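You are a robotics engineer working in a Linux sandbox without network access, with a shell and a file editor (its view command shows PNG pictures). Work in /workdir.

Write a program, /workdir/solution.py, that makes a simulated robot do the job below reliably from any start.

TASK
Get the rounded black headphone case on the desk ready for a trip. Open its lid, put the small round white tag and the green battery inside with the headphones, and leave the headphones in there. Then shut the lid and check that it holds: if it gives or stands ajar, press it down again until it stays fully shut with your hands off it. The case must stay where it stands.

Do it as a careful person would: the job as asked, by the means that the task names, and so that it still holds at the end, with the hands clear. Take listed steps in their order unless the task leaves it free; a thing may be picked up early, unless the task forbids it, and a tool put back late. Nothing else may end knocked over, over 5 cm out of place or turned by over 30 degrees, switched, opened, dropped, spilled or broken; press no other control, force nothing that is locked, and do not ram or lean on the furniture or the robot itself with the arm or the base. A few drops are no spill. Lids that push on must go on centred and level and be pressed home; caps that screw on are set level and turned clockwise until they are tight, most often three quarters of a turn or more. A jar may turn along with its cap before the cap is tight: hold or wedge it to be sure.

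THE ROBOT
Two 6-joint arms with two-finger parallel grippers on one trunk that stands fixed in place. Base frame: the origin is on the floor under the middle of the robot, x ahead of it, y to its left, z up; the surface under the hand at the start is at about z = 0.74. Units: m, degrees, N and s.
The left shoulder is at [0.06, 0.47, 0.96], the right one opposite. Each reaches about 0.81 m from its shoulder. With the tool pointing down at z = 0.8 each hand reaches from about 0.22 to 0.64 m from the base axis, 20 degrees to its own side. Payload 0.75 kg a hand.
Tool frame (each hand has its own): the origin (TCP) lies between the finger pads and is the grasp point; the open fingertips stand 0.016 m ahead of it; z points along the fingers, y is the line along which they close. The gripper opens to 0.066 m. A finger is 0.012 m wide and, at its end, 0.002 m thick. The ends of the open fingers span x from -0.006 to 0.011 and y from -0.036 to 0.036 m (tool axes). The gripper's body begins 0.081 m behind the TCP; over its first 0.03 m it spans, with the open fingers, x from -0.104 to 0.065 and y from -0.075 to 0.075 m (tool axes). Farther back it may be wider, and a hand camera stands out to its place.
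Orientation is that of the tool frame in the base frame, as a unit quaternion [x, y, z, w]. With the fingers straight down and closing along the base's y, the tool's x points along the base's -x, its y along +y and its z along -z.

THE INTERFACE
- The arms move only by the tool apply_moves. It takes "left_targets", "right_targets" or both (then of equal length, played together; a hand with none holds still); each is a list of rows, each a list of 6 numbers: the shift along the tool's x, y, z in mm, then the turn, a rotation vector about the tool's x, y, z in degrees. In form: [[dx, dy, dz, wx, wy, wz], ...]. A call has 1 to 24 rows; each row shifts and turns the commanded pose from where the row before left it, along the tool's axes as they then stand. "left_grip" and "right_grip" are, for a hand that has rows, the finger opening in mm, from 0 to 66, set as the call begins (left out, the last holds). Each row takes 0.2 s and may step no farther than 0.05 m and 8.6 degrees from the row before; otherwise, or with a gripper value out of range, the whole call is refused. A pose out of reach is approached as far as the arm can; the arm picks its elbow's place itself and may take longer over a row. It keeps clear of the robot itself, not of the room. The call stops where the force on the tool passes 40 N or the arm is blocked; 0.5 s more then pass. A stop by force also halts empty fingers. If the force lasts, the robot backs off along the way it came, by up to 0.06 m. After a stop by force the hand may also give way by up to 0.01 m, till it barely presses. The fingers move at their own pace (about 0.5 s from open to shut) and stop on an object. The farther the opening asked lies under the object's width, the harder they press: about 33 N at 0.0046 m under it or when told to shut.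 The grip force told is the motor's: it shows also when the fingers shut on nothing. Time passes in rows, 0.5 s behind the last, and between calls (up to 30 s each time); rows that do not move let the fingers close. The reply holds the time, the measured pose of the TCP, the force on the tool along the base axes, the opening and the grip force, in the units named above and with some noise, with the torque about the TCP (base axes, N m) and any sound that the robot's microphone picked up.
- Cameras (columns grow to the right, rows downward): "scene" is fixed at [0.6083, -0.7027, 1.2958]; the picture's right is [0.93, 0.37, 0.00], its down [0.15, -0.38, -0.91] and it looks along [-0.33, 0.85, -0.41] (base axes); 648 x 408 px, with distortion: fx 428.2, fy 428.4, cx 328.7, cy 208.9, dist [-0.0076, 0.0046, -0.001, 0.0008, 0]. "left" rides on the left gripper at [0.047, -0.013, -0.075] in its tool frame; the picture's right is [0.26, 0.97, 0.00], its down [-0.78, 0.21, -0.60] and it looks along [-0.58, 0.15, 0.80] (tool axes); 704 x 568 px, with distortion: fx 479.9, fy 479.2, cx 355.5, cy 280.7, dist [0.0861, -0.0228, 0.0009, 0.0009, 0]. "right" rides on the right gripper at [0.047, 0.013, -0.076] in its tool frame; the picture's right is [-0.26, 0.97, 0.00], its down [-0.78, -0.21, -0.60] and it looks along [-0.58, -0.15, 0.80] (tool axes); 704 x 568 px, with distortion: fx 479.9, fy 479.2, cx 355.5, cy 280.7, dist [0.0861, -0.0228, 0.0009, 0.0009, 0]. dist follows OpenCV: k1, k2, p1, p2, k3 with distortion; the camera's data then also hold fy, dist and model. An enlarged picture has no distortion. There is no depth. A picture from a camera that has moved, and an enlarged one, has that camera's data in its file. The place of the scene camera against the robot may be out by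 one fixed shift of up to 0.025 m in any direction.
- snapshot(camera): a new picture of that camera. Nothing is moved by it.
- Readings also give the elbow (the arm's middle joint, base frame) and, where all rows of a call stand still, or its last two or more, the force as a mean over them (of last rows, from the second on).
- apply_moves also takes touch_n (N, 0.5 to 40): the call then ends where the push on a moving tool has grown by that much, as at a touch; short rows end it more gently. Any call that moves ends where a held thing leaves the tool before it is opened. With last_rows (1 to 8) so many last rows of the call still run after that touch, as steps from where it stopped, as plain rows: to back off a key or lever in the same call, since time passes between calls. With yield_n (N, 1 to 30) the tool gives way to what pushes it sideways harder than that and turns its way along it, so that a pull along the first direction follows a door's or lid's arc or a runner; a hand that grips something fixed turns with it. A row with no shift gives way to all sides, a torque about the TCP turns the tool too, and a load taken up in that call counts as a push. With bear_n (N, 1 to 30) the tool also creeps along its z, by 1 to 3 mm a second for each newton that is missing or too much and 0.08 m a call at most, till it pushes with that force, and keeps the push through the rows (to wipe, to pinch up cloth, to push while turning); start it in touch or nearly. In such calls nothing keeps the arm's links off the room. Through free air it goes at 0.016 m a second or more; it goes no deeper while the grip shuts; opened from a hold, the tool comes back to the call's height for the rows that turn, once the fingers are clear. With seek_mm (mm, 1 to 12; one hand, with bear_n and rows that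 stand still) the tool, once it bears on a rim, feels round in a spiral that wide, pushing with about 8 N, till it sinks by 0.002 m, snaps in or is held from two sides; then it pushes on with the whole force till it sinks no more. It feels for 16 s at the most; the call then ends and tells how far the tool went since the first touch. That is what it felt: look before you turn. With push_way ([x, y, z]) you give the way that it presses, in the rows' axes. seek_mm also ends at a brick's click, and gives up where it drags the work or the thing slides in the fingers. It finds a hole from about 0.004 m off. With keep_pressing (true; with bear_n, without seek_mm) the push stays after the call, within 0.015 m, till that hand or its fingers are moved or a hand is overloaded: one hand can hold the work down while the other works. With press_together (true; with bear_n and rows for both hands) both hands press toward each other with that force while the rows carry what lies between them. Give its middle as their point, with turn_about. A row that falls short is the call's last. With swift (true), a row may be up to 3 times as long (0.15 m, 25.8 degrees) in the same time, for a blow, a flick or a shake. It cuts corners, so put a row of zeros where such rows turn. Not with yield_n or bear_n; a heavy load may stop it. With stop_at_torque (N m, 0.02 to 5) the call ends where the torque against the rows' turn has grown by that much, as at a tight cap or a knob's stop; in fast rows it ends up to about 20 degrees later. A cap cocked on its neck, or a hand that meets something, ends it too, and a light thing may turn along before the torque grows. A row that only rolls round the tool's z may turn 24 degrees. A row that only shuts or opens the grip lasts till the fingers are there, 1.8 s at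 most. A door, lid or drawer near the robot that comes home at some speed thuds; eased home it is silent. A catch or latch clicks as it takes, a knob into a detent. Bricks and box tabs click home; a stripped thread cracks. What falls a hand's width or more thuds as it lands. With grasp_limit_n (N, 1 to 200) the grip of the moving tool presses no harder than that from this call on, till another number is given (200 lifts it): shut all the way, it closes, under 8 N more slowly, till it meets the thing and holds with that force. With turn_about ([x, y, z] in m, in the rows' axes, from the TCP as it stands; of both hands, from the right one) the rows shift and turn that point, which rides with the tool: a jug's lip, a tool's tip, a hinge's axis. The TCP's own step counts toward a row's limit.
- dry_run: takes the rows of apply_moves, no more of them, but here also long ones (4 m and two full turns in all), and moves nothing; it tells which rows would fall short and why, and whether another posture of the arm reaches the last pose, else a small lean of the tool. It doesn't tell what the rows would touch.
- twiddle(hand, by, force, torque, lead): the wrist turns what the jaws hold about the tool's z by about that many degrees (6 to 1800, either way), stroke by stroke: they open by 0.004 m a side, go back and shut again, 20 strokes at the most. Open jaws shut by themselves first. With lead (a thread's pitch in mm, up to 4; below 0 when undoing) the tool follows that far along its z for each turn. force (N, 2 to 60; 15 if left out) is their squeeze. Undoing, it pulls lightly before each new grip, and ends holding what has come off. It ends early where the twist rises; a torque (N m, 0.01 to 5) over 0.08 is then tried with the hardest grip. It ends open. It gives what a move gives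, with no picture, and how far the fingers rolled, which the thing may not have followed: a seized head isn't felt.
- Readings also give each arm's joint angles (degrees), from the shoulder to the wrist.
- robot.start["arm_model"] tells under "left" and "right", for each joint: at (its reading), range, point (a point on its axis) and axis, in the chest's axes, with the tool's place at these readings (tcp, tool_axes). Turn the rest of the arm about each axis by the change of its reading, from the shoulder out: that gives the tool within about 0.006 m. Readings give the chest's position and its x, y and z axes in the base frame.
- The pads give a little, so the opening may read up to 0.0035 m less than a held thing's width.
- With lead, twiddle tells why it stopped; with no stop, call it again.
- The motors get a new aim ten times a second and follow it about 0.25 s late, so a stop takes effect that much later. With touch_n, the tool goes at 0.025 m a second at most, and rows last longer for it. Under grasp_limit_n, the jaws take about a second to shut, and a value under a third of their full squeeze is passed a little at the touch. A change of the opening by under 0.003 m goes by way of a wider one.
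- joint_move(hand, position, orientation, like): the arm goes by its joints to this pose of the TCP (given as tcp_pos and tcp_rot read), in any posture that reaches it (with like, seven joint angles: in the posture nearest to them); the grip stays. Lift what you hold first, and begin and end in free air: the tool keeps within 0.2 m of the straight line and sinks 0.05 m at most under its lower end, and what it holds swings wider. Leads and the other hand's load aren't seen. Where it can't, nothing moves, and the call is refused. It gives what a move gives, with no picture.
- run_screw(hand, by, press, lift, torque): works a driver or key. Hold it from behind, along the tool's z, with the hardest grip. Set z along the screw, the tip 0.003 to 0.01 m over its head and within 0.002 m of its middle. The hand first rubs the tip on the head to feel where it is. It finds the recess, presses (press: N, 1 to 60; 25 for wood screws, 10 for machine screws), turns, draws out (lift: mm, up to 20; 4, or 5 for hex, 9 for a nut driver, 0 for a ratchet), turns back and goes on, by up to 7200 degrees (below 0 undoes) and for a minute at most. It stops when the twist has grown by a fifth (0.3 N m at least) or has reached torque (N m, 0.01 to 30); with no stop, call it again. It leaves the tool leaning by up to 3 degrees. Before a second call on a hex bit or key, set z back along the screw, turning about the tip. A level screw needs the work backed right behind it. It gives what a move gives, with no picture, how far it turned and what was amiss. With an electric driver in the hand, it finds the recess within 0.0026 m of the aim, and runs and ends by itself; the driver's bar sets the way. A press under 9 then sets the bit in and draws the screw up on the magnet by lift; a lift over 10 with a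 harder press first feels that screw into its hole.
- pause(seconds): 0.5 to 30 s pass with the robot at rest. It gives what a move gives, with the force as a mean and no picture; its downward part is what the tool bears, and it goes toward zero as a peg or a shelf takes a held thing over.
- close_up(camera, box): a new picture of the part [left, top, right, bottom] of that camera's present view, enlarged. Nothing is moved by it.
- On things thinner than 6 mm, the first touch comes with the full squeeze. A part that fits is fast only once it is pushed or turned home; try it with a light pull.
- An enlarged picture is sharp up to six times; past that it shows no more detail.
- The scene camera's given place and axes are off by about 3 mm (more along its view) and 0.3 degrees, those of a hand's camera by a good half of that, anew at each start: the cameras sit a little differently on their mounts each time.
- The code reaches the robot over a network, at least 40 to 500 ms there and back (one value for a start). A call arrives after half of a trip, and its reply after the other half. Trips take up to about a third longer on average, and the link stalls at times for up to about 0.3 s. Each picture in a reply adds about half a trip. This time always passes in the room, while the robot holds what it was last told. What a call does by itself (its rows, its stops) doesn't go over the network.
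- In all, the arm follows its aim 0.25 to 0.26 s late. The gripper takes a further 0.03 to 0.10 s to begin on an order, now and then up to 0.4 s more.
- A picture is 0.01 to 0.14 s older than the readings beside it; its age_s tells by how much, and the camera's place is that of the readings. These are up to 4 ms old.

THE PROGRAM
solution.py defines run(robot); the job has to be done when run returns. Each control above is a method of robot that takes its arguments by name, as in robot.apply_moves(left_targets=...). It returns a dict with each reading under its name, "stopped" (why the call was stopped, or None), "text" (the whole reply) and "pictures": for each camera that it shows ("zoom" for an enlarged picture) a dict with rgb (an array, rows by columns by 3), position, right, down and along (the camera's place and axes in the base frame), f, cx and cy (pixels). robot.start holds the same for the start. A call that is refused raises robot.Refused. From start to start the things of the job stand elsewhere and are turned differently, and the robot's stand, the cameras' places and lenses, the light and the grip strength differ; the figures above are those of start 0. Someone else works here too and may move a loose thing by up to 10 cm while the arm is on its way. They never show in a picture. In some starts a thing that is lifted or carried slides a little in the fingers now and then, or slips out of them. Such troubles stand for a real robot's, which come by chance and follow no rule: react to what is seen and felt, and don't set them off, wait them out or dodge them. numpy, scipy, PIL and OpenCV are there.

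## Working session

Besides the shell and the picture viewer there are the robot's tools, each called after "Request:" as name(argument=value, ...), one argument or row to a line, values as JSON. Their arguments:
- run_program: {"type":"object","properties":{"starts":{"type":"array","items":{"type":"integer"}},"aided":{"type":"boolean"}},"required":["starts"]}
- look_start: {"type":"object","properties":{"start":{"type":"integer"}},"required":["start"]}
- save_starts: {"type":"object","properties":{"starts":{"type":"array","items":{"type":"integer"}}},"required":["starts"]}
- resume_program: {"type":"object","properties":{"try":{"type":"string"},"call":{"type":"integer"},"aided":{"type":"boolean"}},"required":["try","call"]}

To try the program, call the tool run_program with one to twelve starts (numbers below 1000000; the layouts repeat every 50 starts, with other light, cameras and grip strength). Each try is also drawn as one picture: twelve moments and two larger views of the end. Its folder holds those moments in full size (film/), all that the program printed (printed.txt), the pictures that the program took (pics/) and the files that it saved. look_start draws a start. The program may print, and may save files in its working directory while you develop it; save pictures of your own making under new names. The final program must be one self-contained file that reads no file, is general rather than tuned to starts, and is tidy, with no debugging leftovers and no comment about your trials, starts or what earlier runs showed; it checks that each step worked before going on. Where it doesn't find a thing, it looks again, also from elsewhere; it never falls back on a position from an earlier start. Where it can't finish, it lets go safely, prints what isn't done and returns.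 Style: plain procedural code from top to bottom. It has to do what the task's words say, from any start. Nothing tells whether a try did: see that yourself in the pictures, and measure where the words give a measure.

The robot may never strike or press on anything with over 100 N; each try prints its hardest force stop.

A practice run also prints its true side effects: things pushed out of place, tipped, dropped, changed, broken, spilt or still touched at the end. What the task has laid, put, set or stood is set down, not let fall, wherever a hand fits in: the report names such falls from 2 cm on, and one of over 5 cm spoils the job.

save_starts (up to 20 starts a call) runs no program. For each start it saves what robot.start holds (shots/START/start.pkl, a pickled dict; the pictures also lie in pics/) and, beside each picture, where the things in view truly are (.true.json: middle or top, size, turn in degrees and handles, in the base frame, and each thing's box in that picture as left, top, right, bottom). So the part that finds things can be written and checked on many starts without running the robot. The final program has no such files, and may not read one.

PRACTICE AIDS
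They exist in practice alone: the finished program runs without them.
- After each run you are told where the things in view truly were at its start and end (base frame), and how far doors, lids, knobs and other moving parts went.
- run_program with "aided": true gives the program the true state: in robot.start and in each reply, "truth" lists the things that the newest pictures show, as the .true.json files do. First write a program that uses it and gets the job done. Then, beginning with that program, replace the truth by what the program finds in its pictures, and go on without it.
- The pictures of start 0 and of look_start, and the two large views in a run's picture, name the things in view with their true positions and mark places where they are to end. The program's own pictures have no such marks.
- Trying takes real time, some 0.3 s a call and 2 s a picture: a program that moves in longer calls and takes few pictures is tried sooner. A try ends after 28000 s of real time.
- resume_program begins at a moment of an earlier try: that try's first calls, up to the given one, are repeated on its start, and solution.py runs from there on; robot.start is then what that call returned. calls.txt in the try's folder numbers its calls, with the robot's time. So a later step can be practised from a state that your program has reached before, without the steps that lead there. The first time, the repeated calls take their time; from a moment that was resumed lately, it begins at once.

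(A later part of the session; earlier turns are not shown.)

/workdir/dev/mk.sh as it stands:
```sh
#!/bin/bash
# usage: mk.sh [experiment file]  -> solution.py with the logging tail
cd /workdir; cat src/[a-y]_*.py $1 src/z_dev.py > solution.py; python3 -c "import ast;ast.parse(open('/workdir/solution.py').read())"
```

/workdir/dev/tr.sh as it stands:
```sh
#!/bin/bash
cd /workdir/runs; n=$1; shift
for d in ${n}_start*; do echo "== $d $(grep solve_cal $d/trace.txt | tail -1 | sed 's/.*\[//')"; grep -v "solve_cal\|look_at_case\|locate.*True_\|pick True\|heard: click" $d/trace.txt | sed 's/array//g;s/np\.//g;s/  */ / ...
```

```bash
cd /workdir; cat src/e_steps.py src/f_lid.py
```

```text
# ---------------------------------------------------------------- finding the case

def find_case(robot):
    """Look for the shut case, first in the start pictures and then from other places."""
    views = [make_view(hand, robot.start["pictures"][hand]) for hand in HANDS]
    starts = {hand: joints_now(hand) for hand in HANDS}
    for hand, swing in (("right", -12), ("left", -12), ("right", -28), ("left", -28), (None, 0)):
        best = max((rough_sighting(view) for view in views), key=lambda sighting: sighting["share"])
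        if best["share"] > 0.6:
            CASE["place"] = best["state"][:3]
            return
        if hand:
            drive(robot, hand, joints_between(joints_now(hand), starts[hand] + (swing, 0, 0, 0, 0, 0), 3))
            views = [take_view(robot, hand)]
    raise Unfinished("the case was not found")


def calibrate(robot):
    """Look at the case from several postures of each arm and learn how their readings are off. Returns the views."""
    stations = np.array([[(-0.20, 0.10, 0.36), (0, 0, 0.05), (-1, 0, 0)],
                         [(-0.24, 0.08, 0.26), (0, 0, 0.05), (-1, 0, 0)],
                         [(-0.12, 0.22, 0.30), (0, 0.02, 0.05), (-0.5, 1, 0)],
                         [(-0.05, 0.13, 0.34), (0, 0, 0.05), (-0.3, -1, 0)],
                         [(-0.04, 0.21, 0.27), (0, 0.04, 0.05), (-0.2, -1, 0)]])
    for _ in range(3):
        views = []
        for hand in ("right", "left"):
            own = [view_from(robot, hand, *station * (1, SIDE[hand], 1)) for station in stations]
            views += [view for view in own if view]
        if fit_views(views):
            return views
    raise Unfinished("the case could not be measured")


def fit_views(views):
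    """Calibrate on the views that show the case clearly. Returns whether they agree."""
    mounts = {hand: measure_mount([view for view in views if view["hand"] == hand])
              for hand in {view["hand"] for view in views}}
    sightings = [rough_sighting(view, CASE["place"]) for view in views]
    for least_share in (0.8, 0.7):
        clear = [sighting for sighting in sightings if sighting["share"] > least_share]
        if any(sum(sighting["view"]["hand"] == hand for sighting in clear) < 2 for hand in HANDS):
            CASE["place"] = clear[0]["state"][:3] if clear else CASE["place"]
            return False
        misses = solve_calibration(clear, mounts)
        state, spread = np.r_[CASE["place"], np.zeros(7)], np.r_[np.full(4, 1e-4), CAMERA_SPREAD]
        sightings = [fit_case(view, state, spread, (6, 4, 3)) for view in views]
    return np.median(misses) < 0.8


def look_at_case(robot, hand, angles, may_tilt=False):
    """The case's x, y, yaw and lid angle, sought from each of these lid angles; None if it is not seen."""
    spread = np.r_[0.015, 0.015, 4, 8, CAMERA_SPREAD * (10 if may_tilt else 1)]
    for x, y, z in ((-0.24, 0.04, 0.33), (-0.16, 0.10, 0.38), (-0.26, 0.10, 0.26)):
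        view = view_from(robot, hand, (x, y * SIDE[hand], z), (0, 0, 0.05))
        if view:
            states = [np.r_[CASE["place"], angle, np.zeros(6)] for angle in angles]
            states += [search_case(view, state, 160)[0] for state in states]
            best = max((fit_case(view, state, spread) for state in states), key=lambda sighting: sighting["count"])
            if best["share"] > 0.55:
                return best["state"][:4]
    return None


def measure_case(robot, hands, angles):
    """Bring the case's place and its lid's angle up to date."""
    for tried, hand in product((angles, range(0, LID_STOP + 1, 23)), hands):
        state = look_at_case(robot, hand, tried)
        if state is not None:
            CASE.update(place=state[:3], lid=state[3])
            return
    raise Unfinished("the case is no longer to be seen")


# ---------------------------------------------------------------- the lid

def arc(first, last):
    return np.linspace(first, last, int(abs(last - first) / 6) + 2)


def pinch_pose(angle, shift=(0, 0, 0)):
    """The tool's pose with a fingertip on each side of the tab."""
    on_tab = tip_pose(np.array([0, -0.1135, TAB_HEIGHT - 0.001]), pointing(90, 20))
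    return case_frame() @ shifted(lid_frame(angle) @ on_tab, shift)


def finger_track(hand, spot, stations, directions):
    """Poses for shut fingers that follow a spot of the lid, in an early direction that suits the arm.

    A station is a lid angle and how far the fingertips reach beyond the spot; a direction is a heading and a pitch.
    """
    options = []
    for rank, direction in enumerate(directions):
        axes = pointing(*direction)
        track = [case_frame() @ tip_pose(transform(lid_frame(angle), spot) + beyond * axes[:, 2], axes)
                 for angle, beyond in stations]
        postures = [joints_for(hand, tool) for tool in track]
        if all(joints is not None for joints in postures):
            options.append((max(map(strain, postures)) + 0.15 * rank, track))
    if not options:
        raise Unfinished(f"the {hand} hand cannot reach the lid")
    return min(options, key=lambda option: option[0])[1]


def reach(robot, hand, tool, opening):
    """Bring a hand through free space to where it starts its work on the lid."""
    grip(robot, hand, opening)
    if not any(travel(robot, hand, joints_for(hand, tool)) for _ in range(2)):
        raise Unfinished(f"the {hand} hand found no way to the lid")


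def release_tab(robot):
    grip(robot, "right", OPEN)
    glide(robot, "right", [shifted(tool_now("right"), (0, -0.05, 0.01))])
    rest(robot, "right")


def lift_lid(robot):
    """Pinch the tab with the right hand and lift the lid out of its catch. Returns whether it holds it up."""
    reach(robot, "right", pinch_pose(0, (0, -0.06, 0.04)), 44)
    measure_case(robot, ["left"], [CASE["lid"]])
    angle = max(CASE["lid"], 0)
    glide(robot, "right", [pinch_pose(angle, (0, -0.04, 0.03)), pinch_pose(angle, (0, -0.02, 0))])
    settle(robot, "right", pinch_pose(angle, (0, -0.02, 0)), 0.002)
    glide(robot, "right", [pinch_pose(angle)], step=0.004)
    settle(robot, "right", pinch_pose(angle))
    if abs(grip(robot, "right", 0) - 2 * TAB_HALF_WIDTH) < 0.005:
        glide(robot, "right", [pinch_pose(8, (0, -0.005, 0))], step=0.014)
        glide(robot, "right", [pinch_pose(angle, (0, -0.003, 0)) for angle in arc(14, 26)])
        settle(robot, "right", pinch_pose(26, (0, -0.003, 0)), 0.0015)
        state = look_at_case(robot, "left", [26])
        if state is not None and state[3] > 21:
            CASE.update(place=state[:3], lid=state[3])
            return True
        glide(robot, "right", [pinch_pose(angle) for angle in arc(20, 1)])
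    release_tab(robot)
    return False


def swing_lid_open(robot):
    """Put the left fingers under the raised lid and tip it over to its stop."""
    stations = [(CASE["lid"], -0.035), *product(arc(CASE["lid"], 109), [0.025]), (109, -0.035)]
    track = finger_track("left", (-HALF_SIZE[0], -0.02, SEAM - 0.035), stations,
                         product((-22, -28, -34, -40), (24, 30)))
    reach(robot, "left", track[0], 0)
    settle(robot, "left", track[0], 0.003)
    glide(robot, "left", track[1:2])
    if ARMS["right"]["opening"] == 0:
        release_tab(robot)
    glide(robot, "left", track[2:-1])
    withdraw(robot, "left", 0.06)
    CASE["lid"] = LID_STOP
    grip(robot, "left", OPEN)


def open_lid(robot):
    for _ in range(4):
        if CASE["lid"] > 21 or lift_lid(robot):
            swing_lid_open(robot)
        measure_case(robot, HANDS, [CASE["lid"]])
        if CASE["lid"] > LID_STOP - 8:
            return
    raise Unfinished("the lid could not be opened")


def lower_lid(robot):
    """Push the lid over with the left fingers and let it down on the right ones."""
    behind = CASE["lid"] + 7
    pushing = finger_track("left", (-0.04, -0.075, HEIGHT + 0.008),
                           [(behind, -0.05), *product(arc(behind, 52), [0]), (52, -0.05)],
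                           product((-40, -50, -30, -60), (45, 35, 55)))
    bearing = finger_track("right", (-0.01, -HALF_SIZE[1], SEAM - 0.014),
                           [*((angle, 0.01 + 0.018 * angle / 47) for angle in arc(47, 6)), (6, -0.04)],
                           product((65, 55, 45), (18, 24, 30)))
    reach(robot, "right", bearing[0], 0)
    reach(robot, "left", pushing[0], 0)
    glide(robot, "left", pushing[1:-1], step=0.009)
    withdraw(robot, "left", 0.05)
    CASE["lid"] = 47
    grip(robot, "left", OPEN)
    rest(robot, "left")
    glide(robot, "right", bearing[1:-1])
    withdraw(robot, "right", 0.05)
    CASE["lid"] = 0
    grip(robot, "right", OPEN)


def press_lid(robot, depth):
    """Press on the lid above its catch, aiming so deep under the shut lid's top."""
    def over_lid(height):
        return case_frame() @ tip_pose(np.array([0, -0.065, HEIGHT + height]), pointing(50, 60))

    reach(robot, "right", over_lid(0.05), 0)
    glide(robot, "right", [over_lid(0.02), over_lid(-depth)], step=0.005)
    glide(robot, "right", [over_lid(0.05)])
    grip(robot, "right", OPEN)


def lid_gives(robot):
    """Lift the tab a little on shut fingertips, and see whether the lid comes up without the base."""
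    def at_tab(back, height):
        return case_frame() @ tip_pose(np.array([0, -0.113 - back, TAB_HEIGHT + height]), pointing(90, 23))

    way_in = [at_tab(0.05, 0.02), at_tab(0.025, -0.018), at_tab(0, -0.018)]
    reach(robot, "right", way_in[0], 0)
    glide(robot, "right", way_in[1:], step=0.006)
    glide(robot, "right", [at_tab(0, -0.004)], step=0.003)
    settle(robot, "right", at_tab(0, -0.004), 0.002)
    state = look_at_case(robot, "left", [0], may_tilt=True)
    glide(robot, "right", way_in[::-1], step=0.004)
    grip(robot, "right", OPEN)
    return state is None or state[3] > 1.5


def shut_lid(robot):
    """Shut the lid, press it home, try whether it holds and see that it stays shut with the hands off it."""
    measure_case(robot, HANDS, [CASE["lid"]])
    for depth in (0.006, 0.01, 0.014, 0.018, 0.022):
        if CASE["lid"] > 45:
            lower_lid(robot)
            measure_case(robot, HANDS, [0])
        if CASE["lid"] <= 45:
            press_lid(robot, depth)
            gives = lid_gives(robot)
            robot.pause(seconds=3)
            measure_case(robot, HANDS[::-1], [0])
            if not gives and CASE["lid"] < 0.8:
                return
    raise Unfinished("the lid does not stay shut")
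```

```bash
cd /workdir; cat src/g_things.py src/h_run.py src/z_dev.py
```

```text
# ---------------------------------------------------------------- seeing the tag and the battery

def coloured_patches(view, name):
    """Outlines of the patches that have a thing's colour, and whether each is wholly in view."""
    red, green, blue = np.moveaxis(cv2.GaussianBlur(view["rgb"], (0, 0), 0.8).astype(float), 2, 0)
    if name == "battery":
        mask = (green > 1.2 * red + 6) & (green > 1.1 * blue + 6)
        masks = [cv2.morphologyEx(np.uint8(mask), cv2.MORPH_CLOSE, np.ones((5, 5), np.uint8))]
    else:
        masks = [np.uint8((blue > level) & (blue > 0.62 * red)) for level in (80, 105, 130, 160, 190, 220)]
    for mask in masks:
        for outline in cv2.findContours(mask, cv2.RETR_LIST, cv2.CHAIN_APPROX_NONE)[0]:
            if not 40 < cv2.contourArea(outline) < 40000:
                continue
            patch = cv2.fillPoly(np.zeros_like(mask), [outline], 1)
            if mask[patch > 0].mean() < 0.7:
                continue
            border = cv2.dilate(patch, np.ones((9, 9), np.uint8)) > cv2.dilate(patch, np.ones((5, 5), np.uint8))
            if name == "battery" or np.median(blue[patch > 0]) - np.percentile(blue[border], 70) > 35:
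                yield outline[:, 0], view["free"][border].mean() > 0.95


def spot_thing(view, name):
    """The patch that best has the thing's size: its place, its heading and whether it is in the case."""
    length, width, height = SIZES[name]
    to_case = np.linalg.inv(case_frame())
    best, least = None, 1
    for outline, whole in coloured_patches(view, name):
        at_rim = transform(to_case, on_level(view, outline, SEAM))
        inside = CASE["lid"] > 60 and beyond_outline(at_rim).max() < -0.003
        points = on_level(view, outline, height / 2 + 0.012 * inside)
        hull = cv2.convexHull(np.float32(1000 * points[:, :2]))
        corners = cv2.boxPoints(cv2.minAreaRect(hull)).astype(float) / 1000
        across, along = sorted([corners[1] - corners[0], corners[2] - corners[1]], key=np.linalg.norm)
        long, wide = np.linalg.norm(along), np.linalg.norm(across)
        place = np.r_[corners.mean(axis=0), DESK + height / 2]
        ray = place - camera_pose(view)[:3, 3]
        smear = height / 2 * np.linalg.norm(ray[:2]) / abs(ray[2])  # a slanting view stretches the outline
        if name == "battery":
            misfit = max(abs(long - 0.044 - smear) / (0.01 + smear), abs(wide - 0.015 - smear) / (0.006 + smear))
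        else:
            filling = cv2.contourArea(np.float32(points[:, :2])) / (long * wide + 1e-9)
            misfit = max(abs(long - 0.027 - smear) / (0.005 + smear), abs(wide - 0.027) / 0.005,
                         abs(filling - 0.78) / 0.1)
        expected = name in THINGS and np.linalg.norm((place - THINGS[name]["place"])[:2]) < 0.03
        if inside and expected and width / 2 < wide and 0.015 < long < length + 0.012:
            misfit = min(misfit, 0.9)
        elif not whole:
            continue
        x, y = place[:2] - CASE["place"][:2]
        if misfit < least and -0.33 < x < 0.14 and -0.38 < y < 0.33:
            least = misfit
            best = {"place": place, "heading": np.degrees(np.arctan2(along[1], along[0])), "inside": inside}
    return best


def note_things(view):
    """Note what the view shows of the things that are not packed yet. Returns their names."""
    seen = {name: spot_thing(view, name) for name in SIZES if not THINGS.get(name, {}).get("inside")}
    THINGS.update({name: thing for name, thing in seen.items() if thing})
    return [name for name, thing in seen.items() if thing]


def locate(robot, name):
    """Look for a thing, first where it was last known to be and then all over. Returns whether it was seen."""
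    first_look = THINGS[name]["place"][:2] - CASE["place"][:2] if name in THINGS else (-0.16, 0.02)
    spots = [(0, 0.02), (-0.14, 0.02), (-0.11, 0.17), (-0.14, -0.13), (0, -0.2), (-0.13, -0.28),
             (-0.23, 0.1), (-0.23, -0.08), (0, 0.19), (0.08, -0.2)]
    spots = [first_look] + sorted(spots, key=lambda spot: np.linalg.norm(np.subtract(spot, first_look)))
    for standing in ((-0.08, 0, 0.32), (-0.19, 0, 0.24)):
        for x, y in spots:
            hands = sorted(HANDS, key=lambda hand: -SIDE[hand] * (y + CASE["place"][1] - 0.03))
            for hand in hands[:1 if standing[2] > 0.3 else 2]:
                view = view_from(robot, hand, np.add((x, y, 0), standing), (x + 0.015, y, 0))
                if view and name in note_things(view):
                    return True
    THINGS.pop(name, None)
    return False


# ---------------------------------------------------------------- planning to pick and to place

def thing_points(name):
    """Points on a thing's upper and lower edges, in the base frame."""
    length, width, height = SIZES[name]
    angles = np.radians(np.arange(0, 360, 30))
    points = [(length / 2 * np.cos(a), width / 2 * np.sin(a), z) for a in angles for z in (-height / 2, height / 2)]
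    return transform(pose(THINGS[name]["place"], turn((0, 0, THINGS[name]["heading"]))), points)


def grasp_pose(name, axes):
    """The tool's pose with the thing between the pads and the lowest fingertip on the desk."""
    pad = FINGERTIP - (0.004 * np.clip(2 * axes[2, 0], -1, 1), 0, SIZES[name][2] / 2)
    tool = pose(THINGS[name]["place"] - axes @ pad, axes)
    return shifted(tool, (0, 0, DESK - transform(tool, finger_points(grasp_opening(name)))[:, 2].min()))


def grasp_opening(name):
    return round(1000 * SIZES[name][1]) + 18


def backed(tool, distance):
    """The pose so far short of a grasp, a little to the camera's side to keep the thing in view."""
    return tool @ pose((0.2 * distance, 0, -distance))


def grasp_cost(hand, name, tool):
    """How awkward and how cramped a grasp is; infinite where the hand does not get there."""
    low, high = joints_for(hand, tool), joints_for(hand, backed(tool, 0.065))
    if low is None or high is None or np.abs(high - low).max() > 40:
        return np.inf
    fingers = transform(tool, finger_points(grasp_opening(name)))
    room = min(room_distance(fingers).min() + 0.007, arm_room(hand, low), clearance(hand, high))
    crowded = any(np.linalg.norm(fingers[:, None] - thing_points(other), axis=2).min() < 0.007
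                  for other, thing in THINGS.items() if other != name and not thing["inside"])
    return strain(low) + 4 * crowded + 100 * max(0.025 - room, 0) if room > 0.011 else np.inf


def grasps(hand, name):
    """For each slant of the fingers, the best way to take the thing from the desk, as (cost, tool pose)."""
    if name == "tag":
        headings, leans = range(0, 360, 15), (0,)
    else:
        headings, leans = THINGS[name]["heading"] + np.array([0, 180]), (0, -9, 9)
    result = []
    for tilt, lean in product(range(-48, 49, 12), leans):
        tools = [grasp_pose(name, pointing(heading, 90 - tilt) @ turn((lean, 0, 0))) for heading in headings]
        costs = [grasp_cost(hand, name, tool) + (tilt / 36) ** 2 + abs(lean) / 9 for tool in tools]
        result.append((min(costs), tools[np.argmin(costs)]))
    return sorted(result, key=lambda option: option[0])


def release(hand, name, grasp, spots):
    """The best way to set a thing down at one of the spots, as (cost, tool pose), or None."""
    held = transform(np.linalg.inv(grasp), thing_points(name))
    parts = np.vstack([held, finger_points(1000 * SIZES[name][1] + 7)])
    packed = [thing["place"][:2] for thing in THINGS.values() if thing["inside"]]
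    options = []
    for spot, swing, tilt in product(spots, range(0, 360, 15), (0, 10, 20, 30)):
        way = np.radians(bearing(hand, spot))
        axes = turn((tilt * np.sin(way), -tilt * np.cos(way), 0)) @ turn((0, 0, swing)) @ grasp[:3, :3]
        tool = pose(spot - axes @ held.mean(axis=0), axes)
        if np.linalg.norm(tool[:3, 3] - WRIST_TO_TCP * axes[:, 2] - shoulder(hand)) > WRIST_REACH:
            continue
        on_other = any(np.linalg.norm(spot[:2] - place) < 0.04 for place in packed)
        rise = spot[2] + 0.001 + 0.005 * on_other - transform(tool, parts)[:, 2].min()
        joints = joints_for(hand, shifted(tool, (0, 0, rise)))
        fall = rise - SIZES[name][2] / 2
        if joints is not None and fall < 0.013:
            options.append((strain(joints) + 120 * fall + tilt / 40, shifted(tool, (0, 0, rise)), joints))
    best = None
    for cost, tool, joints in sorted(options, key=lambda option: option[0]):
        if best and cost > best[0]:
            break
        room = room_distance(transform(tool, parts)).min()
        cost += max(0.012 - room, 0) * 250
        if room > 0.002 and (not best or cost < best[0]) and arm_room(hand, joints) > 0.015:
            above = joints_for(hand, shifted(tool, (0, 0, 0.075)))
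            if above is not None and np.abs(above - joints).max() < 45 and arm_room(hand, above) > 0.015:
                best = cost, tool
    return best


def plan_carry(name, spots, limit):
    """The best (hand, grasp, release) within a cost limit that takes a thing to one of these spots, or None."""
    best = None
    for hand in HANDS:
        for cost, grasp in grasps(hand, name):
            setting = release(hand, name, grasp, spots) if cost + 0.5 < limit else None
            if setting and cost + setting[0] < limit:
                limit, best = cost + setting[0], (hand, grasp, setting[1])
    return best


def plan_packing(name, limit):
    shifts = [(0, 0), (0.01, 0.012), (0.016, 0), (0, 0.016), (0.013, -0.012), (0.02, 0.016)]
    return plan_carry(name, transform(case_frame(), [POCKET + (x, y, 0) for x, y in shifts]), limit)


def plan_passing(name):
    """A carry to a free spot in front of the case, near the middle where both hands reach."""
    spots = [np.array([CASE["place"][0] - 0.185, y, DESK]) for y in (0, -0.04, 0.04, -0.08, 0.08, -0.12)]
    spots = [spot for spot in spots if all(np.linalg.norm(thing["place"] - spot) > 0.065 for thing in THINGS.values())]
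    return plan_carry(name, spots[:2], np.inf)


def packable(name):
    """Whether a hand could easily take the thing straight into the case once the lid is open."""
    lid, CASE["lid"] = CASE["lid"], LID_STOP
    plan = plan_packing(name, EASY)
    CASE["lid"] = lid
    return plan is not None


# ---------------------------------------------------------------- picking and placing

def follow_thing(robot, name, hand, grasp):
    """The grasp corrected by a new look at the thing; None if the thing is gone or lies too differently."""
    before = THINGS[name]
    if name not in note_things(take_view(robot, hand)):
        return None
    after = THINGS[name]
    swing = 0 if name == "tag" else (after["heading"] - before["heading"] + 90) % 180 - 90
    if np.linalg.norm(after["place"] - before["place"]) > 0.008 or abs(swing) > 10:
        return None
    grasp = pose(after["place"], turn((0, 0, swing))) @ pose(-before["place"]) @ grasp
    return None if joints_for(hand, grasp) is None else grasp


def lifted(hand, grasp):
    """Where to lift a thing to: upward and away from the desk's edge, or else back the way the hand came."""
    inward = np.clip(CASE["place"][0] - 0.19 - grasp[0, 3], 0, 0.03)
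    for tool in (shifted(grasp, (inward, 0, 0.06)), shifted(grasp, (0, 0, 0.06))):
        joints = joints_for(hand, tool)
        if joints is not None and np.abs(joints - joints_now(hand)).max() < 40 and clearance(hand, joints) > 0.015:
            return tool
    return backed(grasp, 0.065)


def pick(robot, name, hand, grasp):
    """Take a thing from the desk, looking at it again on the way down. Returns whether the hand holds it."""
    hover = backed(grasp, 0.065)
    make_way(robot, hand)
    if not travel(robot, hand, joints_for(hand, hover)):
        return False
    grip(robot, hand, grasp_opening(name))
    for distance in (0.065, 0.015):
        glide(robot, hand, [backed(grasp, distance)])
        settle(robot, hand, backed(grasp, distance), 0.0015)
        grasp = follow_thing(robot, name, hand, grasp)
        if grasp is None:
            glide(robot, hand, [hover])
            return False
    glide(robot, hand, [shifted(grasp, (0, 0, -0.004))], step=0.005)
    ease_off(robot, hand)
    if abs(grip(robot, hand, 0) - SIZES[name][1]) > 0.005:
        grip(robot, hand, grasp_opening(name))
        glide(robot, hand, [hover])
        return False
    ARMS[hand].update(load=[transform(np.linalg.inv(grasp), thing_points(name))], taken_at=grasp)
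    glide(robot, hand, [lifted(hand, grasp)], step=0.009)
    return holds(robot, hand)


def holds(robot, hand):
    """Whether the fingers still have their load between them."""
    send(robot, hand, [ARMS[hand]["aim"]] * 2)
    return len(ARMS[hand]["load"]) > 0 and ARMS[hand]["gap"] > 0.0015


def set_down(robot, hand, tool):
    """Bring the load to this pose of the tool and let go of it there, unless the way is barred or it is lost."""
    above, near = shifted(tool, (0, 0, 0.075)), shifted(tool, (0, 0, 0.02))
    if not any(holds(robot, hand) and travel(robot, hand, joints_for(hand, above)) for _ in range(3)):
        return
    glide(robot, hand, [near])
    settle(robot, hand, near, 0.002)
    glide(robot, hand, [shifted(tool, (0, 0, -0.002))], step=0.005)
    opening = round(1000 * ARMS[hand]["gap"]) + 9
    grip(robot, hand, opening)
    if opening < CLEAR_OF_ALL - 3:
        glide(robot, hand, [shifted(tool, (0, 0, 0.005))], step=0.005)
        grip(robot, hand, CLEAR_OF_ALL)
    glide(robot, hand, [near, above])


def let_go(robot, hand):
    """Open the fingers, after putting back what they may still hold."""
    if holds(robot, hand):
        set_down(robot, hand, ARMS[hand]["taken_at"])
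    grip(robot, hand, OPEN)


def carry(robot, name, plan):
    """Move a thing as planned and look where it is then. Returns whether it was seen again."""
    hand, grasp, setting = plan
    if pick(robot, name, hand, grasp):
        set_down(robot, hand, setting)
        THINGS[name]["place"] = np.r_[transform(tool_now(hand), FINGERTIP)[:2], DESK + SIZES[name][2] / 2]
    let_go(robot, hand)
    return locate(robot, name)


def bring_near(robot, name):
    """While the lid is shut, move a thing away from where the open lid would bar the way to it."""
    for _ in range(5):
        if not (name in THINGS or locate(robot, name)) or packable(name):
            return
        plan = plan_passing(name)
        if not (carry(robot, name, plan) if plan else locate(robot, name)):
            return


def pack(robot, name):
    """Put a thing into the open case. Returns whether it is seen to lie in there."""
    for attempt in range(12):
        if not (name in THINGS or locate(robot, name)):
            return False
        if THINGS[name]["inside"]:
            return True
        limit = EASY + attempt
        plan = plan_packing(name, limit) or plan_passing(name)
        if plan:
            carry(robot, name, plan)
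        elif locate(robot, name) and not (THINGS[name]["inside"] or plan_packing(name, limit) or plan_passing(name)):
            lower_lid(robot)
            measure_case(robot, HANDS, [0])
            bring_near(robot, name)
            open_lid(robot)
    return False


# ---------------------------------------------------------------- the job

def begin(robot):
    for hand in HANDS:
        ARMS[hand] = {"offset": np.zeros(6), "mount": np.zeros(3), "bias": np.zeros(6), "opening": OPEN, "load": []}
    take_readings(robot.start)
    for hand in HANDS:
        ARMS[hand]["aim"] = ARMS[hand]["read"]
    CASE["lid"] = 0


def run(robot):
    undone = ["open the lid", "pack the tag", "pack the battery", "shut the lid"]
    begin(robot)
    try:
        find_case(robot)
        for view in calibrate(robot):
            note_things(view)
        for name in SIZES:
            bring_near(robot, name)
        open_lid(robot)
        undone.remove("open the lid")
        for name in SIZES:
            if pack(robot, name):
                undone.remove("pack the " + name)
        shut_lid(robot)
        undone.remove("shut the lid")
    except (Unfinished, robot.Refused) as reason:
        print("Stopped:", reason)
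    if "place" in CASE:
        for hand in HANDS:
            let_go(robot, hand)
            rest(robot, hand)
    print("Not done: " + ", ".join(undone) if undone else "The tag and the battery are packed and the lid is shut.")


import pickle as _pk, time as _time
np.set_printoptions(precision=3, suppress=True, linewidth=220)
_LOG = []
_out = open('trace.txt', 'w')
def _say(*a): print(*a, file=_out, flush=True)
def _truth(r):
    return {t['name']: t for t in r.get('truth', []) if 'centre' in t}
def tr(robot, tag='', c='scene'):
    T = _truth(robot.snapshot(camera=c)); l = T.get('headphone case lid', {}); k = T.get('headphone case', {})
    print('  ', tag, 'lid', l.get('now'), 'case', k.get('centre'), k.get('yaw'), k.get('tilt'))
    return T
class _Spy:
    def __init__(s, robot): s.r = robot; s.start = robot.start; s.Refused = robot.Refused; _LOG.append(('start', {}, robot.start, None))
    def __getattr__(s, name):
        def call(**k):
            import copy, traceback
            r = getattr(s.r, name)(**k)
            _LOG.append((name, k, r, copy.deepcopy(dict(ARMS=ARMS, CASE=CASE, THINGS=THINGS, stack=[f.name for f in traceback.extract_stack()[-9:-1]]))))
            heard = [l for l in r['text'].split('\n') if 'heard' in l]
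            if r['stopped'] or heard: _say('  [call', len(_LOG) - 1, *_LOG[-1][3]['stack'][-5:-2], (r['stopped'] or '')[:170], *heard, ']')
            return r
        return call
def _watch(name, show):
    f = globals()[name]
    def g(*a, **k):
        r = f(*a, **k); t = show(a, r)
        if t is not None: _say(f'#{len(_LOG) - 1}', name, t)
        return r
    globals()[name] = g
_watch('solve_calibration', lambda a, r: f'{np.round(r, 1)} {(CASE["place"] * [1e3, 1e3, 1]).round(1)}')
_watch('look_at_case', lambda a, r: None if r is not None and False else f'{a[1][0]} {None if r is None else (r * [1e3, 1e3, 1, 1]).round(1)}')
_watch('travel', lambda a, r: None if r else 'FAILED')
def _rel(p): return ((p[:2] - CASE['place'][:2]) * 1e3).round().astype(int)
def _plan(a, p):
    if p is None: return a[0] + ' None'
    t = lambda T: round(np.degrees(np.arccos(-T[2, 2])))
    return f'{a[0]} {_rel(THINGS[a[0]]["place"])} {p[0]} tilt {t(p[1])}>{t(p[2])} to {_rel(transform(p[2], FINGERTIP))}'
_watch('plan_carry', _plan)
_watch('locate', lambda a, r: f'{a[1]} {r and (_rel(THINGS[a[1]]["place"]), THINGS[a[1]]["inside"])}')
_watch('follow_thing', lambda a, r: 'None' if r is None else f'{((r - a[3])[:2, 3] * 1e3).round(1)}')
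_watch('pick', lambda a, r: f'{r} {ARMS[a[2]]["gap"]}')
_watch('carry', lambda a, r: f'{r and (_rel(THINGS[a[1]]["place"]), THINGS[a[1]]["inside"])}')
_watch('grip', lambda a, r: f'{r} tip z {(transform(tool_now(a[1]), finger_points(a[2] or 20))[:, 2].min() - DESK) * 1e3:.1f}' if _LOG[-1][3]['stack'][-4] in ('pick', 'set_down') and tool_now(a[1])[2, 3] < 0.785 else None)
_run = run
def run(robot):
    try: _run(_Spy(robot))
    finally: _pk.dump(_LOG, open('log.pkl', 'wb'))
```

```bash
cd /workdir; dev/mk.sh; wc solution.py; ls runs | tail -5
```

```text
 1271  7300 58804 solution.py
019_start2
019_start27
019_start29
020_start12
020_start7
```

Request:
run_program(
  starts=[17,0,5,6,7,9],
  aided=true,
)

```text
start 17: the program ran to its end; ended at 365 s after 200 calls; force stops 0; side effects: none; picture: runs/021_start17/film.png
truly, at the start (base frame, m): headphone case lid middle [0.561, -0.081, 0.816], turned to -0.0 degrees (shut 0.0, open 115.0); plastic token middle [0.44, 0.124, 0.742], turned -88.0 degrees; rechargeable battery middle [0.358, -0.097, 0.747], turned 172.0 degrees; headphone case middle [0.56, -0.08, 0.763], turned 0.0 degrees
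truly, at the end (base frame, m): headphone case lid middle [0.566, -0.079, 0.816], turned to -0.0 degrees (shut 0.0, open 115.0); laptop lid middle [0.49, 0.355, 0.805], turned to 24.4 degrees (shut 0.0, open 130.0); laptop trackpad middle [0.412, 0.35, 0.751], slid to -0.0 (shut 0.0, open 0.001); laptop space bar middle [0.48, 0.354, 0.751], slid to -0.0 (shut 0.0, open 0.001); laptop middle [0.478, 0.354, 0.746], turned 8.0 degrees; drum volume knob middle [0.381, -0.586, 0.804], turned to 180.0 degrees (shut 0.0, open 270.0); left mouse button middle [0.479, -0.502, 0.768], slid to -0.0 (shut 0.0, open 0.001); computer mouse middle [0.452, -0.516, 0.76], turned -89.0 degrees; laptop enter key middle [0.525, 0.237, 0.751], slid to -0.0 (shut 0.0, open 0.001); drum power switch middle [0.371, -0.619, 0.797], slid to 0.0 (shut 0.0, open 0.016); mouse wheel middle [0.484, -0.516, 0.763], turned to -0.0 degrees (shut 0.0, open 360.0); right mouse button middle [0.479, -0.532, 0.767], slid to -0.0 (shut 0.0, open 0.001); drum accent knob middle [0.475, -0.586, 0.804], turned to 90.0 degrees (shut 0.0, open 270.0)
truly, parts that move: headphone case lid turns from 0 (shut) to 115 (open) degrees: -0 at the start, -0 to 115 on the way, -0 at the end; laptop lid turns from 0 (shut) to 130 (open) degrees: 24.4 at the start, 24.4 to 24.4 on the way, 24.4 at the end; laptop trackpad slides from 0 (shut) to 1 (open) mm: -0 at the start, -0 to -0 on the way, -0 at the end; laptop space bar slides from 0 (shut) to 1 (open) mm: -0 at the start, -0 to -0 on the way, -0 at the end; laptop enter key slides from 0 (shut) to 1 (open) mm: -0 at the start, -0 to -0 on the way, -0 at the end; curved monitor turns from -3 (shut) to 14 (open) degrees: 0 at the start, 0 to 0 on the way, 0 at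 the end; left mouse button slides from 0 (shut) to 1 (open) mm: -0 at the start, -0 to -0 on the way, -0 at the end; interface line knob turns from 0 (shut) to 270 (open) degrees: 100 at the start, 100 to 100 on the way, 100 at the end
The tag and the battery are packed and the lid is shut.

start 0: the program ran to its end; ended at 370 s after 186 calls; force stops 0; side effects: none; picture: runs/021_start0/film.png
truly, at the start (base frame, m): headphone case lid middle [0.511, -0.03, 0.816], turned to -0.0 degrees (shut 0.0, open 115.0); plastic token middle [0.272, 0.057, 0.742], turned -100.0 degrees; rechargeable battery middle [0.323, -0.023, 0.747], turned -52.0 degrees; headphone case middle [0.51, -0.03, 0.763], turned 0.0 degrees
truly, at the end (base frame, m): headphone case lid middle [0.516, -0.029, 0.816], turned to -0.0 degrees (shut 0.0, open 115.0); laptop lid middle [0.44, 0.405, 0.805], turned to 24.4 degrees (shut 0.0, open 130.0); laptop trackpad middle [0.362, 0.4, 0.751], slid to -0.0 (shut 0.0, open 0.001); drum volume knob middle [0.332, -0.536, 0.804], turned to 180.0 degrees (shut 0.0, open 270.0); left mouse button middle [0.429, -0.452, 0.768], slid to -0.0 (shut 0.0, open 0.001); computer mouse middle [0.402, -0.466, 0.76], turned -89.0 degrees; laptop middle [0.428, 0.404, 0.746], turned 8.0 degrees; drum power switch middle [0.321, -0.569, 0.797], slid to 0.0 (shut 0.0, open 0.016); mouse wheel middle [0.434, -0.465, 0.763], turned to -0.0 degrees (shut 0.0, open 360.0); laptop enter key middle [0.475, 0.287, 0.751], slid to -0.0 (shut 0.0, open 0.001); right mouse button middle [0.43, -0.482, 0.767], slid to -0.0 (shut 0.0, open 0.001); kick tune knob middle [0.379, -0.572, 0.8], turned to 135.0 degrees (shut 0.0, open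 270.0); kick decay knob middle [0.378, -0.598, 0.798], turned to 150.0 degrees (shut 0.0, open 270.0); drum voice button middle [0.311, -0.613, 0.791], slid to -0.0 (shut 0.0, open 0.002); drum mute button middle [0.339, -0.614, 0.791], slid to -0.0 (shut 0.0, open 0.002); drum delay knob middle [0.501, -0.541, 0.804], turned to 90.0 degrees (shut 0.0, open 270.0)
truly, parts that move: headphone case lid turns from 0 (shut) to 115 (open) degrees: -0 at the start, -0 to 115 on the way, -0 at the end; laptop lid turns from 0 (shut) to 130 (open) degrees: 24.4 at the start, 24.4 to 24.4 on the way, 24.4 at the end; laptop trackpad slides from 0 (shut) to 1 (open) mm: -0 at the start, -0 to -0 on the way, -0 at the end; laptop enter key slides from 0 (shut) to 1 (open) mm: -0 at the start, -0 to -0 on the way, -0 at the end; curved monitor turns from -3 (shut) to 14 (open) degrees: 0 at the start, 0 to 0 on the way, 0 at the end; left mouse button slides from 0 (shut) to 1 (open) mm: -0 at the start, -0 to -0 on the way, -0 at the end; mouse wheel turns from 0 (shut) to 360 (open) degrees: -0 at the start, -0 to -0 on the way, -0 at the end; monitor input button slides from 0 (shut) to 2 (open) mm: -0 at the start, -0 to -0 on the way, -0 at the end
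The tag and the battery are packed and the lid is shut.

start 5: the program ran to its end; ended at 734 s after 419 calls; force stops 0; side effects: none; picture: runs/021_start5/film.png
truly, at the start (base frame, m): headphone case lid middle [0.511, -0.031, 0.816], turned to -0.0 degrees (shut 0.0, open 115.0); plastic token middle [0.35, 0.175, 0.742], turned -125.0 degrees; rechargeable battery middle [0.31, 0.024, 0.747], turned 86.0 degrees; laptop lid middle [0.44, 0.405, 0.805], turned to 24.4 degrees (shut 0.0, open 130.0); laptop enter key middle [0.475, 0.287, 0.751], slid to -0.0 (shut 0.0, open 0.001); curved monitor middle [0.715, 0.029, 1.043], turned to 0.0 degrees (shut -3.0, open 14.0)
truly, at the end (base frame, m): headphone case lid middle [0.519, -0.034, 0.816], turned to -0.0 degrees (shut 0.0, open 115.0); laptop lid middle [0.44, 0.405, 0.805], turned to 24.4 degrees (shut 0.0, open 130.0); laptop trackpad middle [0.362, 0.4, 0.751], slid to -0.0 (shut 0.0, open 0.001); drum volume knob middle [0.331, -0.536, 0.804], turned to 180.0 degrees (shut 0.0, open 270.0); left mouse button middle [0.429, -0.452, 0.768], slid to -0.0 (shut 0.0, open 0.001); laptop middle [0.428, 0.404, 0.746], turned 8.0 degrees; computer mouse middle [0.402, -0.466, 0.76], turned -89.0 degrees; drum power switch middle [0.321, -0.569, 0.797], slid to 0.0 (shut 0.0, open 0.016); laptop enter key middle [0.475, 0.287, 0.751], slid to -0.0 (shut 0.0, open 0.001); mouse wheel middle [0.434, -0.466, 0.763], turned to -0.0 degrees (shut 0.0, open 360.0); right mouse button middle [0.43, -0.482, 0.767], slid to -0.0 (shut 0.0, open 0.001); drum voice button middle [0.311, -0.613, 0.791], slid to -0.0 (shut 0.0, open 0.002); drum mute button middle [0.339, -0.615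, 0.791], slid to -0.0 (shut 0.0, open 0.002); drum delay knob middle [0.5, -0.541, 0.804], turned to 90.0 degrees (shut 0.0, open 270.0); kick pan knob middle [0.376, -0.623, 0.796], turned to 135.0 degrees (shut 0.0, open 270.0); mouse pad middle [0.47, -0.504, 0.741], turned -93.0 degrees
truly, parts that move: headphone case lid turns from 0 (shut) to 115 (open) degrees: -0 at the start, -0 to 115 on the way, -0 at the end; laptop lid turns from 0 (shut) to 130 (open) degrees: 24.4 at the start, 24.4 to 24.4 on the way, 24.4 at the end; laptop enter key slides from 0 (shut) to 1 (open) mm: -0 at the start, -0 to -0 on the way, -0 at the end; curved monitor turns from -3 (shut) to 14 (open) degrees: 0 at the start, 0 to 0 on the way, 0 at the end; laptop trackpad slides from 0 (shut) to 1 (open) mm: -0 at the start, -0 to -0 on the way, -0 at the end; left mouse button slides from 0 (shut) to 1 (open) mm: -0 at the start, -0 to -0 on the way, -0 at the end; monitor input button slides from 0 (shut) to 2 (open) mm: -0 at the start, -0 to -0 on the way, -0 at the end; laptop power key slides from 0 (shut) to 1 (open) mm: -0 at the start, -0 to -0 on the way, -0 at the end
Not done: pack the battery

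start 6: the program ran to its end; ended at 333 s after 184 calls; force stops 0; side effects: none; picture: runs/021_start6/film.png
truly, at the start (base frame, m): headphone case lid middle [0.561, -0.03, 0.816], turned to -0.0 degrees (shut 0.0, open 115.0); plastic token middle [0.334, 0.082, 0.742], turned -147.0 degrees; rechargeable battery middle [0.397, 0.007, 0.747], turned -55.0 degrees
truly, at the end (base frame, m): headphone case lid middle [0.562, -0.028, 0.816], turned to -0.0 degrees (shut 0.0, open 115.0); laptop trackpad middle [0.412, 0.4, 0.751], slid to -0.0 (shut 0.0, open 0.001); laptop lid middle [0.49, 0.405, 0.805], turned to 24.4 degrees (shut 0.0, open 130.0); drum volume knob middle [0.382, -0.536, 0.804], turned to 180.0 degrees (shut 0.0, open 270.0); drum power switch middle [0.371, -0.569, 0.797], slid to 0.0 (shut 0.0, open 0.016); laptop space bar middle [0.48, 0.404, 0.751], slid to -0.0 (shut 0.0, open 0.001); laptop middle [0.478, 0.404, 0.746], turned 8.0 degrees; left mouse button middle [0.479, -0.452, 0.768], slid to -0.0 (shut 0.0, open 0.001); computer mouse middle [0.452, -0.466, 0.76], turned -89.0 degrees; mouse wheel middle [0.484, -0.465, 0.763], turned to -0.0 degrees (shut 0.0, open 360.0); right mouse button middle [0.48, -0.482, 0.767], slid to -0.0 (shut 0.0, open 0.001); laptop enter key middle [0.525, 0.287, 0.751], slid to -0.0 (shut 0.0, open 0.001); drum voice button middle [0.361, -0.613, 0.791], slid to -0.0 (shut 0.0, open 0.002); drum mute button middle [0.389, -0.614, 0.791], slid to -0.0 (shut 0.0, open 0.002)
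truly, parts that move: headphone case lid turns from 0 (shut) to 115 (open) degrees: -0 at the start, -0 to 115 on the way, -0 at the end; laptop trackpad slides from 0 (shut) to 1 (open) mm: -0 at the start, -0 to -0 on the way, -0 at the end; laptop lid turns from 0 (shut) to 130 (open) degrees: 24.4 at the start, 24.4 to 24.4 on the way, 24.4 at the end; laptop space bar slides from 0 (shut) to 1 (open) mm: -0 at the start, -0 to -0 on the way, -0 at the end; laptop enter key slides from 0 (shut) to 1 (open) mm: -0 at the start, -0 to -0 on the way, -0 at the end; curved monitor turns from -3 (shut) to 14 (open) degrees: 0 at the start, 0 to 0 on the way, 0 at the end; laptop power key slides from 0 (shut) to 1 (open) mm: -0 at the start, -0 to -0 on the way, -0 at the end; left mouse button slides from 0 (shut) to 1 (open) mm: -0 at the start, -0 to -0 on the way, -0 at the end
The tag and the battery are packed and the lid is shut.

start 7: the program ran to its end; ended at 330 s after 168 calls; force stops 0; side effects: none; picture: runs/021_start7/film.png
truly, at the start (base frame, m): headphone case lid middle [0.511, -0.081, 0.816], turned to -0.0 degrees (shut 0.0, open 115.0); plastic token middle [0.345, -0.038, 0.742], turned 116.0 degrees; rechargeable battery middle [0.349, -0.1, 0.747], turned -89.0 degrees; laptop enter key middle [0.475, 0.237, 0.751], slid to -0.0 (shut 0.0, open 0.001); headphone case middle [0.51, -0.08, 0.763], turned 0.0 degrees; laptop lid middle [0.44, 0.355, 0.805], turned to 24.4 degrees (shut 0.0, open 130.0); curved monitor middle [0.715, -0.021, 1.043], turned to 0.0 degrees (shut -3.0, open 14.0)
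truly, at the end (base frame, m): headphone case lid middle [0.515, -0.078, 0.816], turned to -0.0 degrees (shut 0.0, open 115.0); laptop lid middle [0.44, 0.355, 0.805], turned to 24.4 degrees (shut 0.0, open 130.0); laptop trackpad middle [0.362, 0.35, 0.751], slid to -0.0 (shut 0.0, open 0.001); laptop space bar middle [0.43, 0.354, 0.751], slid to -0.0 (shut 0.0, open 0.001); laptop middle [0.428, 0.354, 0.746], turned 8.0 degrees; drum volume knob middle [0.331, -0.586, 0.804], turned to 180.0 degrees (shut 0.0, open 270.0); laptop enter key middle [0.475, 0.237, 0.751], slid to -0.0 (shut 0.0, open 0.001); left mouse button middle [0.429, -0.502, 0.768], slid to -0.0 (shut 0.0, open 0.001); computer mouse middle [0.402, -0.516, 0.76], turned -89.0 degrees; drum swing knob middle [0.387, -0.583, 0.804], turned to 90.0 degrees (shut 0.0, open 270.0); kick tune knob middle [0.379, -0.622, 0.8], turned to 135.0 degrees (shut 0.0, open 270.0); drum reverb knob middle [0.463, -0.588, 0.804], turned to 90.0 degrees (shut 0.0, open 270.0); kick decay knob middle [0.377, -0.648, 0.798], turned to 150.0 degrees (shut 0.0, open 270.0)
truly, parts that move: headphone case lid turns from 0 (shut) to 115 (open) degrees: -0 at the start, -0 to 115 on the way, -0 at the end; laptop enter key slides from 0 (shut) to 1 (open) mm: -0 at the start, -0 to -0 on the way, -0 at the end; laptop lid turns from 0 (shut) to 130 (open) degrees: 24.4 at the start, 24.4 to 24.4 on the way, 24.4 at the end; curved monitor turns from -3 (shut) to 14 (open) degrees: 0 at the start, 0 to 0 on the way, 0 at the end; laptop trackpad slides from 0 (shut) to 1 (open) mm: -0 at the start, -0 to -0 on the way, -0 at the end; laptop space bar slides from 0 (shut) to 1 (open) mm: -0 at the start, -0 to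 -0 on the way, -0 at the end; left mouse button slides from 0 (shut) to 1 (open) mm: -0 at the start, -0 to -0 on the way, -0 at the end; laptop power key slides from 0 (shut) to 1 (open) mm: -0 at the start, -0 to -0 on the way, -0 at the end
The tag and the battery are packed and the lid is shut.

start 9: the program ran to its end; ended at 381 s after 193 calls; force stops 0; side effects: none; picture: runs/021_start9/film.png
truly, at the start (base frame, m): headphone case lid middle [0.511, -0.081, 0.816], turned to -0.0 degrees (shut 0.0, open 115.0); plastic token middle [0.337, -0.04, 0.742], turned -83.0 degrees; rechargeable battery middle [0.301, -0.136, 0.747], turned 175.0 degrees; laptop lid middle [0.44, 0.355, 0.805], turned to 24.4 degrees (shut 0.0, open 130.0); laptop enter key middle [0.475, 0.237, 0.751], slid to -0.0 (shut 0.0, open 0.001); headphone case middle [0.51, -0.08, 0.763], turned 0.0 degrees; laptop trackpad middle [0.362, 0.35, 0.751], slid to -0.0 (shut 0.0, open 0.001)
truly, at the end (base frame, m): headphone case lid middle [0.513, -0.082, 0.816], turned to -0.0 degrees (shut 0.0, open 115.0); laptop lid middle [0.44, 0.355, 0.805], turned to 24.4 degrees (shut 0.0, open 130.0); laptop trackpad middle [0.362, 0.35, 0.751], slid to -0.0 (shut 0.0, open 0.001); laptop space bar middle [0.43, 0.354, 0.751], slid to -0.0 (shut 0.0, open 0.001); laptop middle [0.428, 0.354, 0.746], turned 8.0 degrees; laptop enter key middle [0.475, 0.237, 0.751], slid to -0.0 (shut 0.0, open 0.001); drum volume knob middle [0.331, -0.586, 0.804], turned to 180.0 degrees (shut 0.0, open 270.0); computer mouse middle [0.402, -0.516, 0.76], turned -89.0 degrees; drum swing knob middle [0.387, -0.583, 0.804], turned to 90.0 degrees (shut 0.0, open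 270.0); kick tune knob middle [0.379, -0.622, 0.8], turned to 135.0 degrees (shut 0.0, open 270.0); snare tune knob middle [0.407, -0.624, 0.8], turned to 135.0 degrees (shut 0.0, open 270.0); kick decay knob middle [0.377, -0.648, 0.798], turned to 150.0 degrees (shut 0.0, open 270.0)
truly, parts that move: headphone case lid turns from 0 (shut) to 115 (open) degrees: -0 at the start, -0 to 115 on the way, -0 at the end; laptop lid turns from 0 (shut) to 130 (open) degrees: 24.4 at the start, 24.4 to 24.4 on the way, 24.4 at the end; laptop enter key slides from 0 (shut) to 1 (open) mm: -0 at the start, -0 to -0 on the way, -0 at the end; laptop trackpad slides from 0 (shut) to 1 (open) mm: -0 at the start, -0 to -0 on the way, -0 at the end; laptop space bar slides from 0 (shut) to 1 (open) mm: -0 at the start, -0 to -0 on the way, -0 at the end; curved monitor turns from -3 (shut) to 14 (open) degrees: 0 at the start, 0 to 0 on the way, 0 at the end; left mouse button slides from 0 (shut) to 1 (open) mm: -0 at the start, -0 to -0 on the way, -0 at the end; interface line knob turns from 0 (shut) to 270 (open) degrees: 100 at the start, 100 to 100 on the way, 100 at the end
The tag and the battery are packed and the lid is shut.
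```

```bash
cd /workdir; dev/tr.sh 021; cat runs/021_start5/trace.txt | cut -c1-200 | head -120
```

```text
== 021_start0 508.8 -25.6   0.9]
#36 locate tag [-238, 83], False;#36 P tag [-238 83] right 24>33 to [10 41];#36 P bat [-188 2] right 12>22 to [ 3 28];#75 P tag [-241 83] right 24>33 to [10 41];f [-1.6 0.9];f [-0.1 0.5];g255 z1.0;g346 z4.6;#107 carry [ 6, 32], True_;#107 P bat [-191 2] right 12>22 to [ 3 28];f [1.3 2.6];f [-0.8 -0.5];g13 z1.5;g21 z12.8;g359 z10.9;#139 carry [-1, 23], True_;
== 021_start17 551.1 -80.6  -0.1]
#32 P tag None;#32 P tag [-119 204] left 24>24 to [-182 123];f [2.3 0.6];f [-0.1 -1.1];g255 z1.9;g352 z2.9;#64 locate tag [-185, 121], False;#64 carry [-185, 121], False;#64 P tag [-185 121] right 24>24 to [ 4 27];#64 P bat [-204 -15] right 12>22 to [ 3 27];#95 P tag [-187 121] right 12>22 to [ 3 26];f [-1.3 -2.4];f [0.7 0.7];g255 z2.7;g355 z5.7;#124 carry [-5, 21], True_;#124 P bat [-206 -15] right 12>22 to [ 4 27];f [4. 4.5];f [-0.2 0.8];g13 z2.6;g217 z14.3;g36 z10.9;#152 carry [ 0, 26], True_;
== 021_start5 517.6 -16.8   0.8]
#32 P tag None;#32 P tag [-165 204] left 12>12 to [-183 18];f [ 3.1 -2.5];f [-0.1 0.3];g253 z1.3;g351 z-0.7;#59 locate tag [-189, 20], False;#59 carry [-189, 20], False;#59 P tag [-189 20] right 12>30 to [10 40];#59 P bat [-197 58] left 15>24 to [ 3 23];#93 P tag [-194 23] right 12>31 to [11 39];f [1.1 2.1];f [-0.8 -0.3];g255 z1.2;g344 z7.2;#130 carry [ 6, 37], True_;#130 P bat [-202 61] right 12>30 to [ 2 29];f [4.1 0.4];f [0.6 0.2];g126 z1.2; [call 153 <genexpr> g travel stopped in row 14 right hand: the held thing left the tool;#153 travel FAILED; [call 154 carry set_down <genexpr> heard: thud ];#265 locate bat False;#265 carry False;#372 locate bat False;
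== 021_start6 559.6 -41.8  -1.4]
#32 P tag [-223 117] right 24>33 to [ 2 29];#32 P bat [-165 39] right 12>32 to [ 4 29];#72 P tag [-221 117] right 24>33 to [ 2 29];f [-0.2 -2.3];f [1. 1.4];g251 z0.3;g339 z4.3;#103 carry [-4, 20], True_;#103 P bat [-163 38] right 12>31 to [ 3 29];f [2.4 0.4];f [0.2 0.1];g128 z1.3;g22 z9.5;g358 z8.5;#139 carry [-10, 15], True_;
== 021_start7 505.3 -87.2  -0.6]
#32 P tag [-165 43] right 12>12 to [ 0 27];#32 P bat [-165 -17] right 12>12 to [ 3 27];#62 P tag [-164 42] right 12>12 to [ 1 27];f [0.8 0.7];f [0.6 0.7];g256 z1.2;g353 z4.6;#93 carry [-2, 24], True_;#93 P bat [-163 -18] right 12>12 to [ 3 27];f [ 3.3 -0.4];f [0. 0.];g13 z0.9;g219 z9.8;g36 z9.7;#123 carry [-8, 20], True_;
== 021_start9 500.1 -80.7  -0. ]
#32 P tag [-173 40] right 12>12 to [ 0 27];#32 P bat [-213 -60] right 12>12 to [ 0 28];#66 P tag [-173 43] right 12>12 to [ 0 27];f [0.6 0.5];f [-1. -0.3];g255 z1.3;g348 z3.6;#102 carry [-3, 22], True_;#102 P bat [-213 -57] right 12>12 to [ 3 27];f None;#111 pick False 0.0317;#116 locate bat [-208, -50], False_;#116 carry [-208, -50], False_;#116 P bat [-208 -50] right 12>12 to [ 3 27];f [0.1 4.4];f [-0.4 -0.1];g127 z0.9;g219 z8.5;g358 z9.2;#149 carry [-6, 24], True_;
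#32 solve_calibration [0.2 0.2 0.3 0.3 0.5 0.8 0.6 0.4 0.3] [517.4 -17.    0.8]
#32 solve_calibration [0.2 0.2 0.3 0.2 0.4 0.8 0.5 0.4 0.3] [517.6 -16.8   0.8]
#32 plan_carry tag None
#32 plan_carry tag [-165  204] left tilt 12>12 to [-183   18]
#38 follow_thing [ 3.1 -2.5]
#42 follow_thing [-0.1  0.3]
#45 grip 0.0253 tip z 1.3
#47 pick True 0.0253
#52 grip 0.0351 tip z -0.7
#59 locate tag (array([-189,   20]), False)
#59 carry (array([-189,   20]), False)
#59 plan_carry tag [-189   20] right tilt 12>30 to [10 40]
#59 plan_carry battery [-197   58] left tilt 15>24 to [ 3 23]
#64 look_at_case l [518.  -17.3   0.7  -0.3]
#80 look_at_case l [519.4 -23.    0.6  26.1]
#93 look_at_case l [522.2 -19.8  -0.9 115. ]
#93 plan_carry tag [-194   23] right tilt 12>31 to [11 39]
#101 follow_thing [1.1 2.1]
#109 follow_thing [-0.8 -0.3]
#112 grip 0.0255 tip z 1.2
#114 pick True 0.0255
#124 grip 0.0344 tip z 7.2
#130 locate tag (array([ 6, 37]), np.True_)
#130 carry (array([ 6, 37]), np.True_)
#130 plan_carry battery [-202   61] right tilt 12>30 to [ 2 29]
#139 follow_thing [4.1 0.4]
#146 follow_thing [0.6 0.2]
#149 grip 0.0126 tip z 1.2
#151 pick True 0.0126
  [call 153 <genexpr> g travel stopped in row 14 (right hand): the held thing left the tool; the commanded pose is now the measured one ]
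#153 travel FAILED
  [call 154 carry set_down <genexpr>  heard: thud ]
#265 locate battery False
#265 carry False
#372 locate battery False
#376 look_at_case l [521.6 -19.5  -1.  115. ]
  [call 387 lower_lid withdraw glide  heard: click ]
#393 look_at_case l [520.8 -23.6  -2.8  -0.2]
#407 look_at_case l [523.7 -18.5  -1.6   0.6]
#414 look_at_case r [524.9 -19.9  -1.7  -0. ]
```

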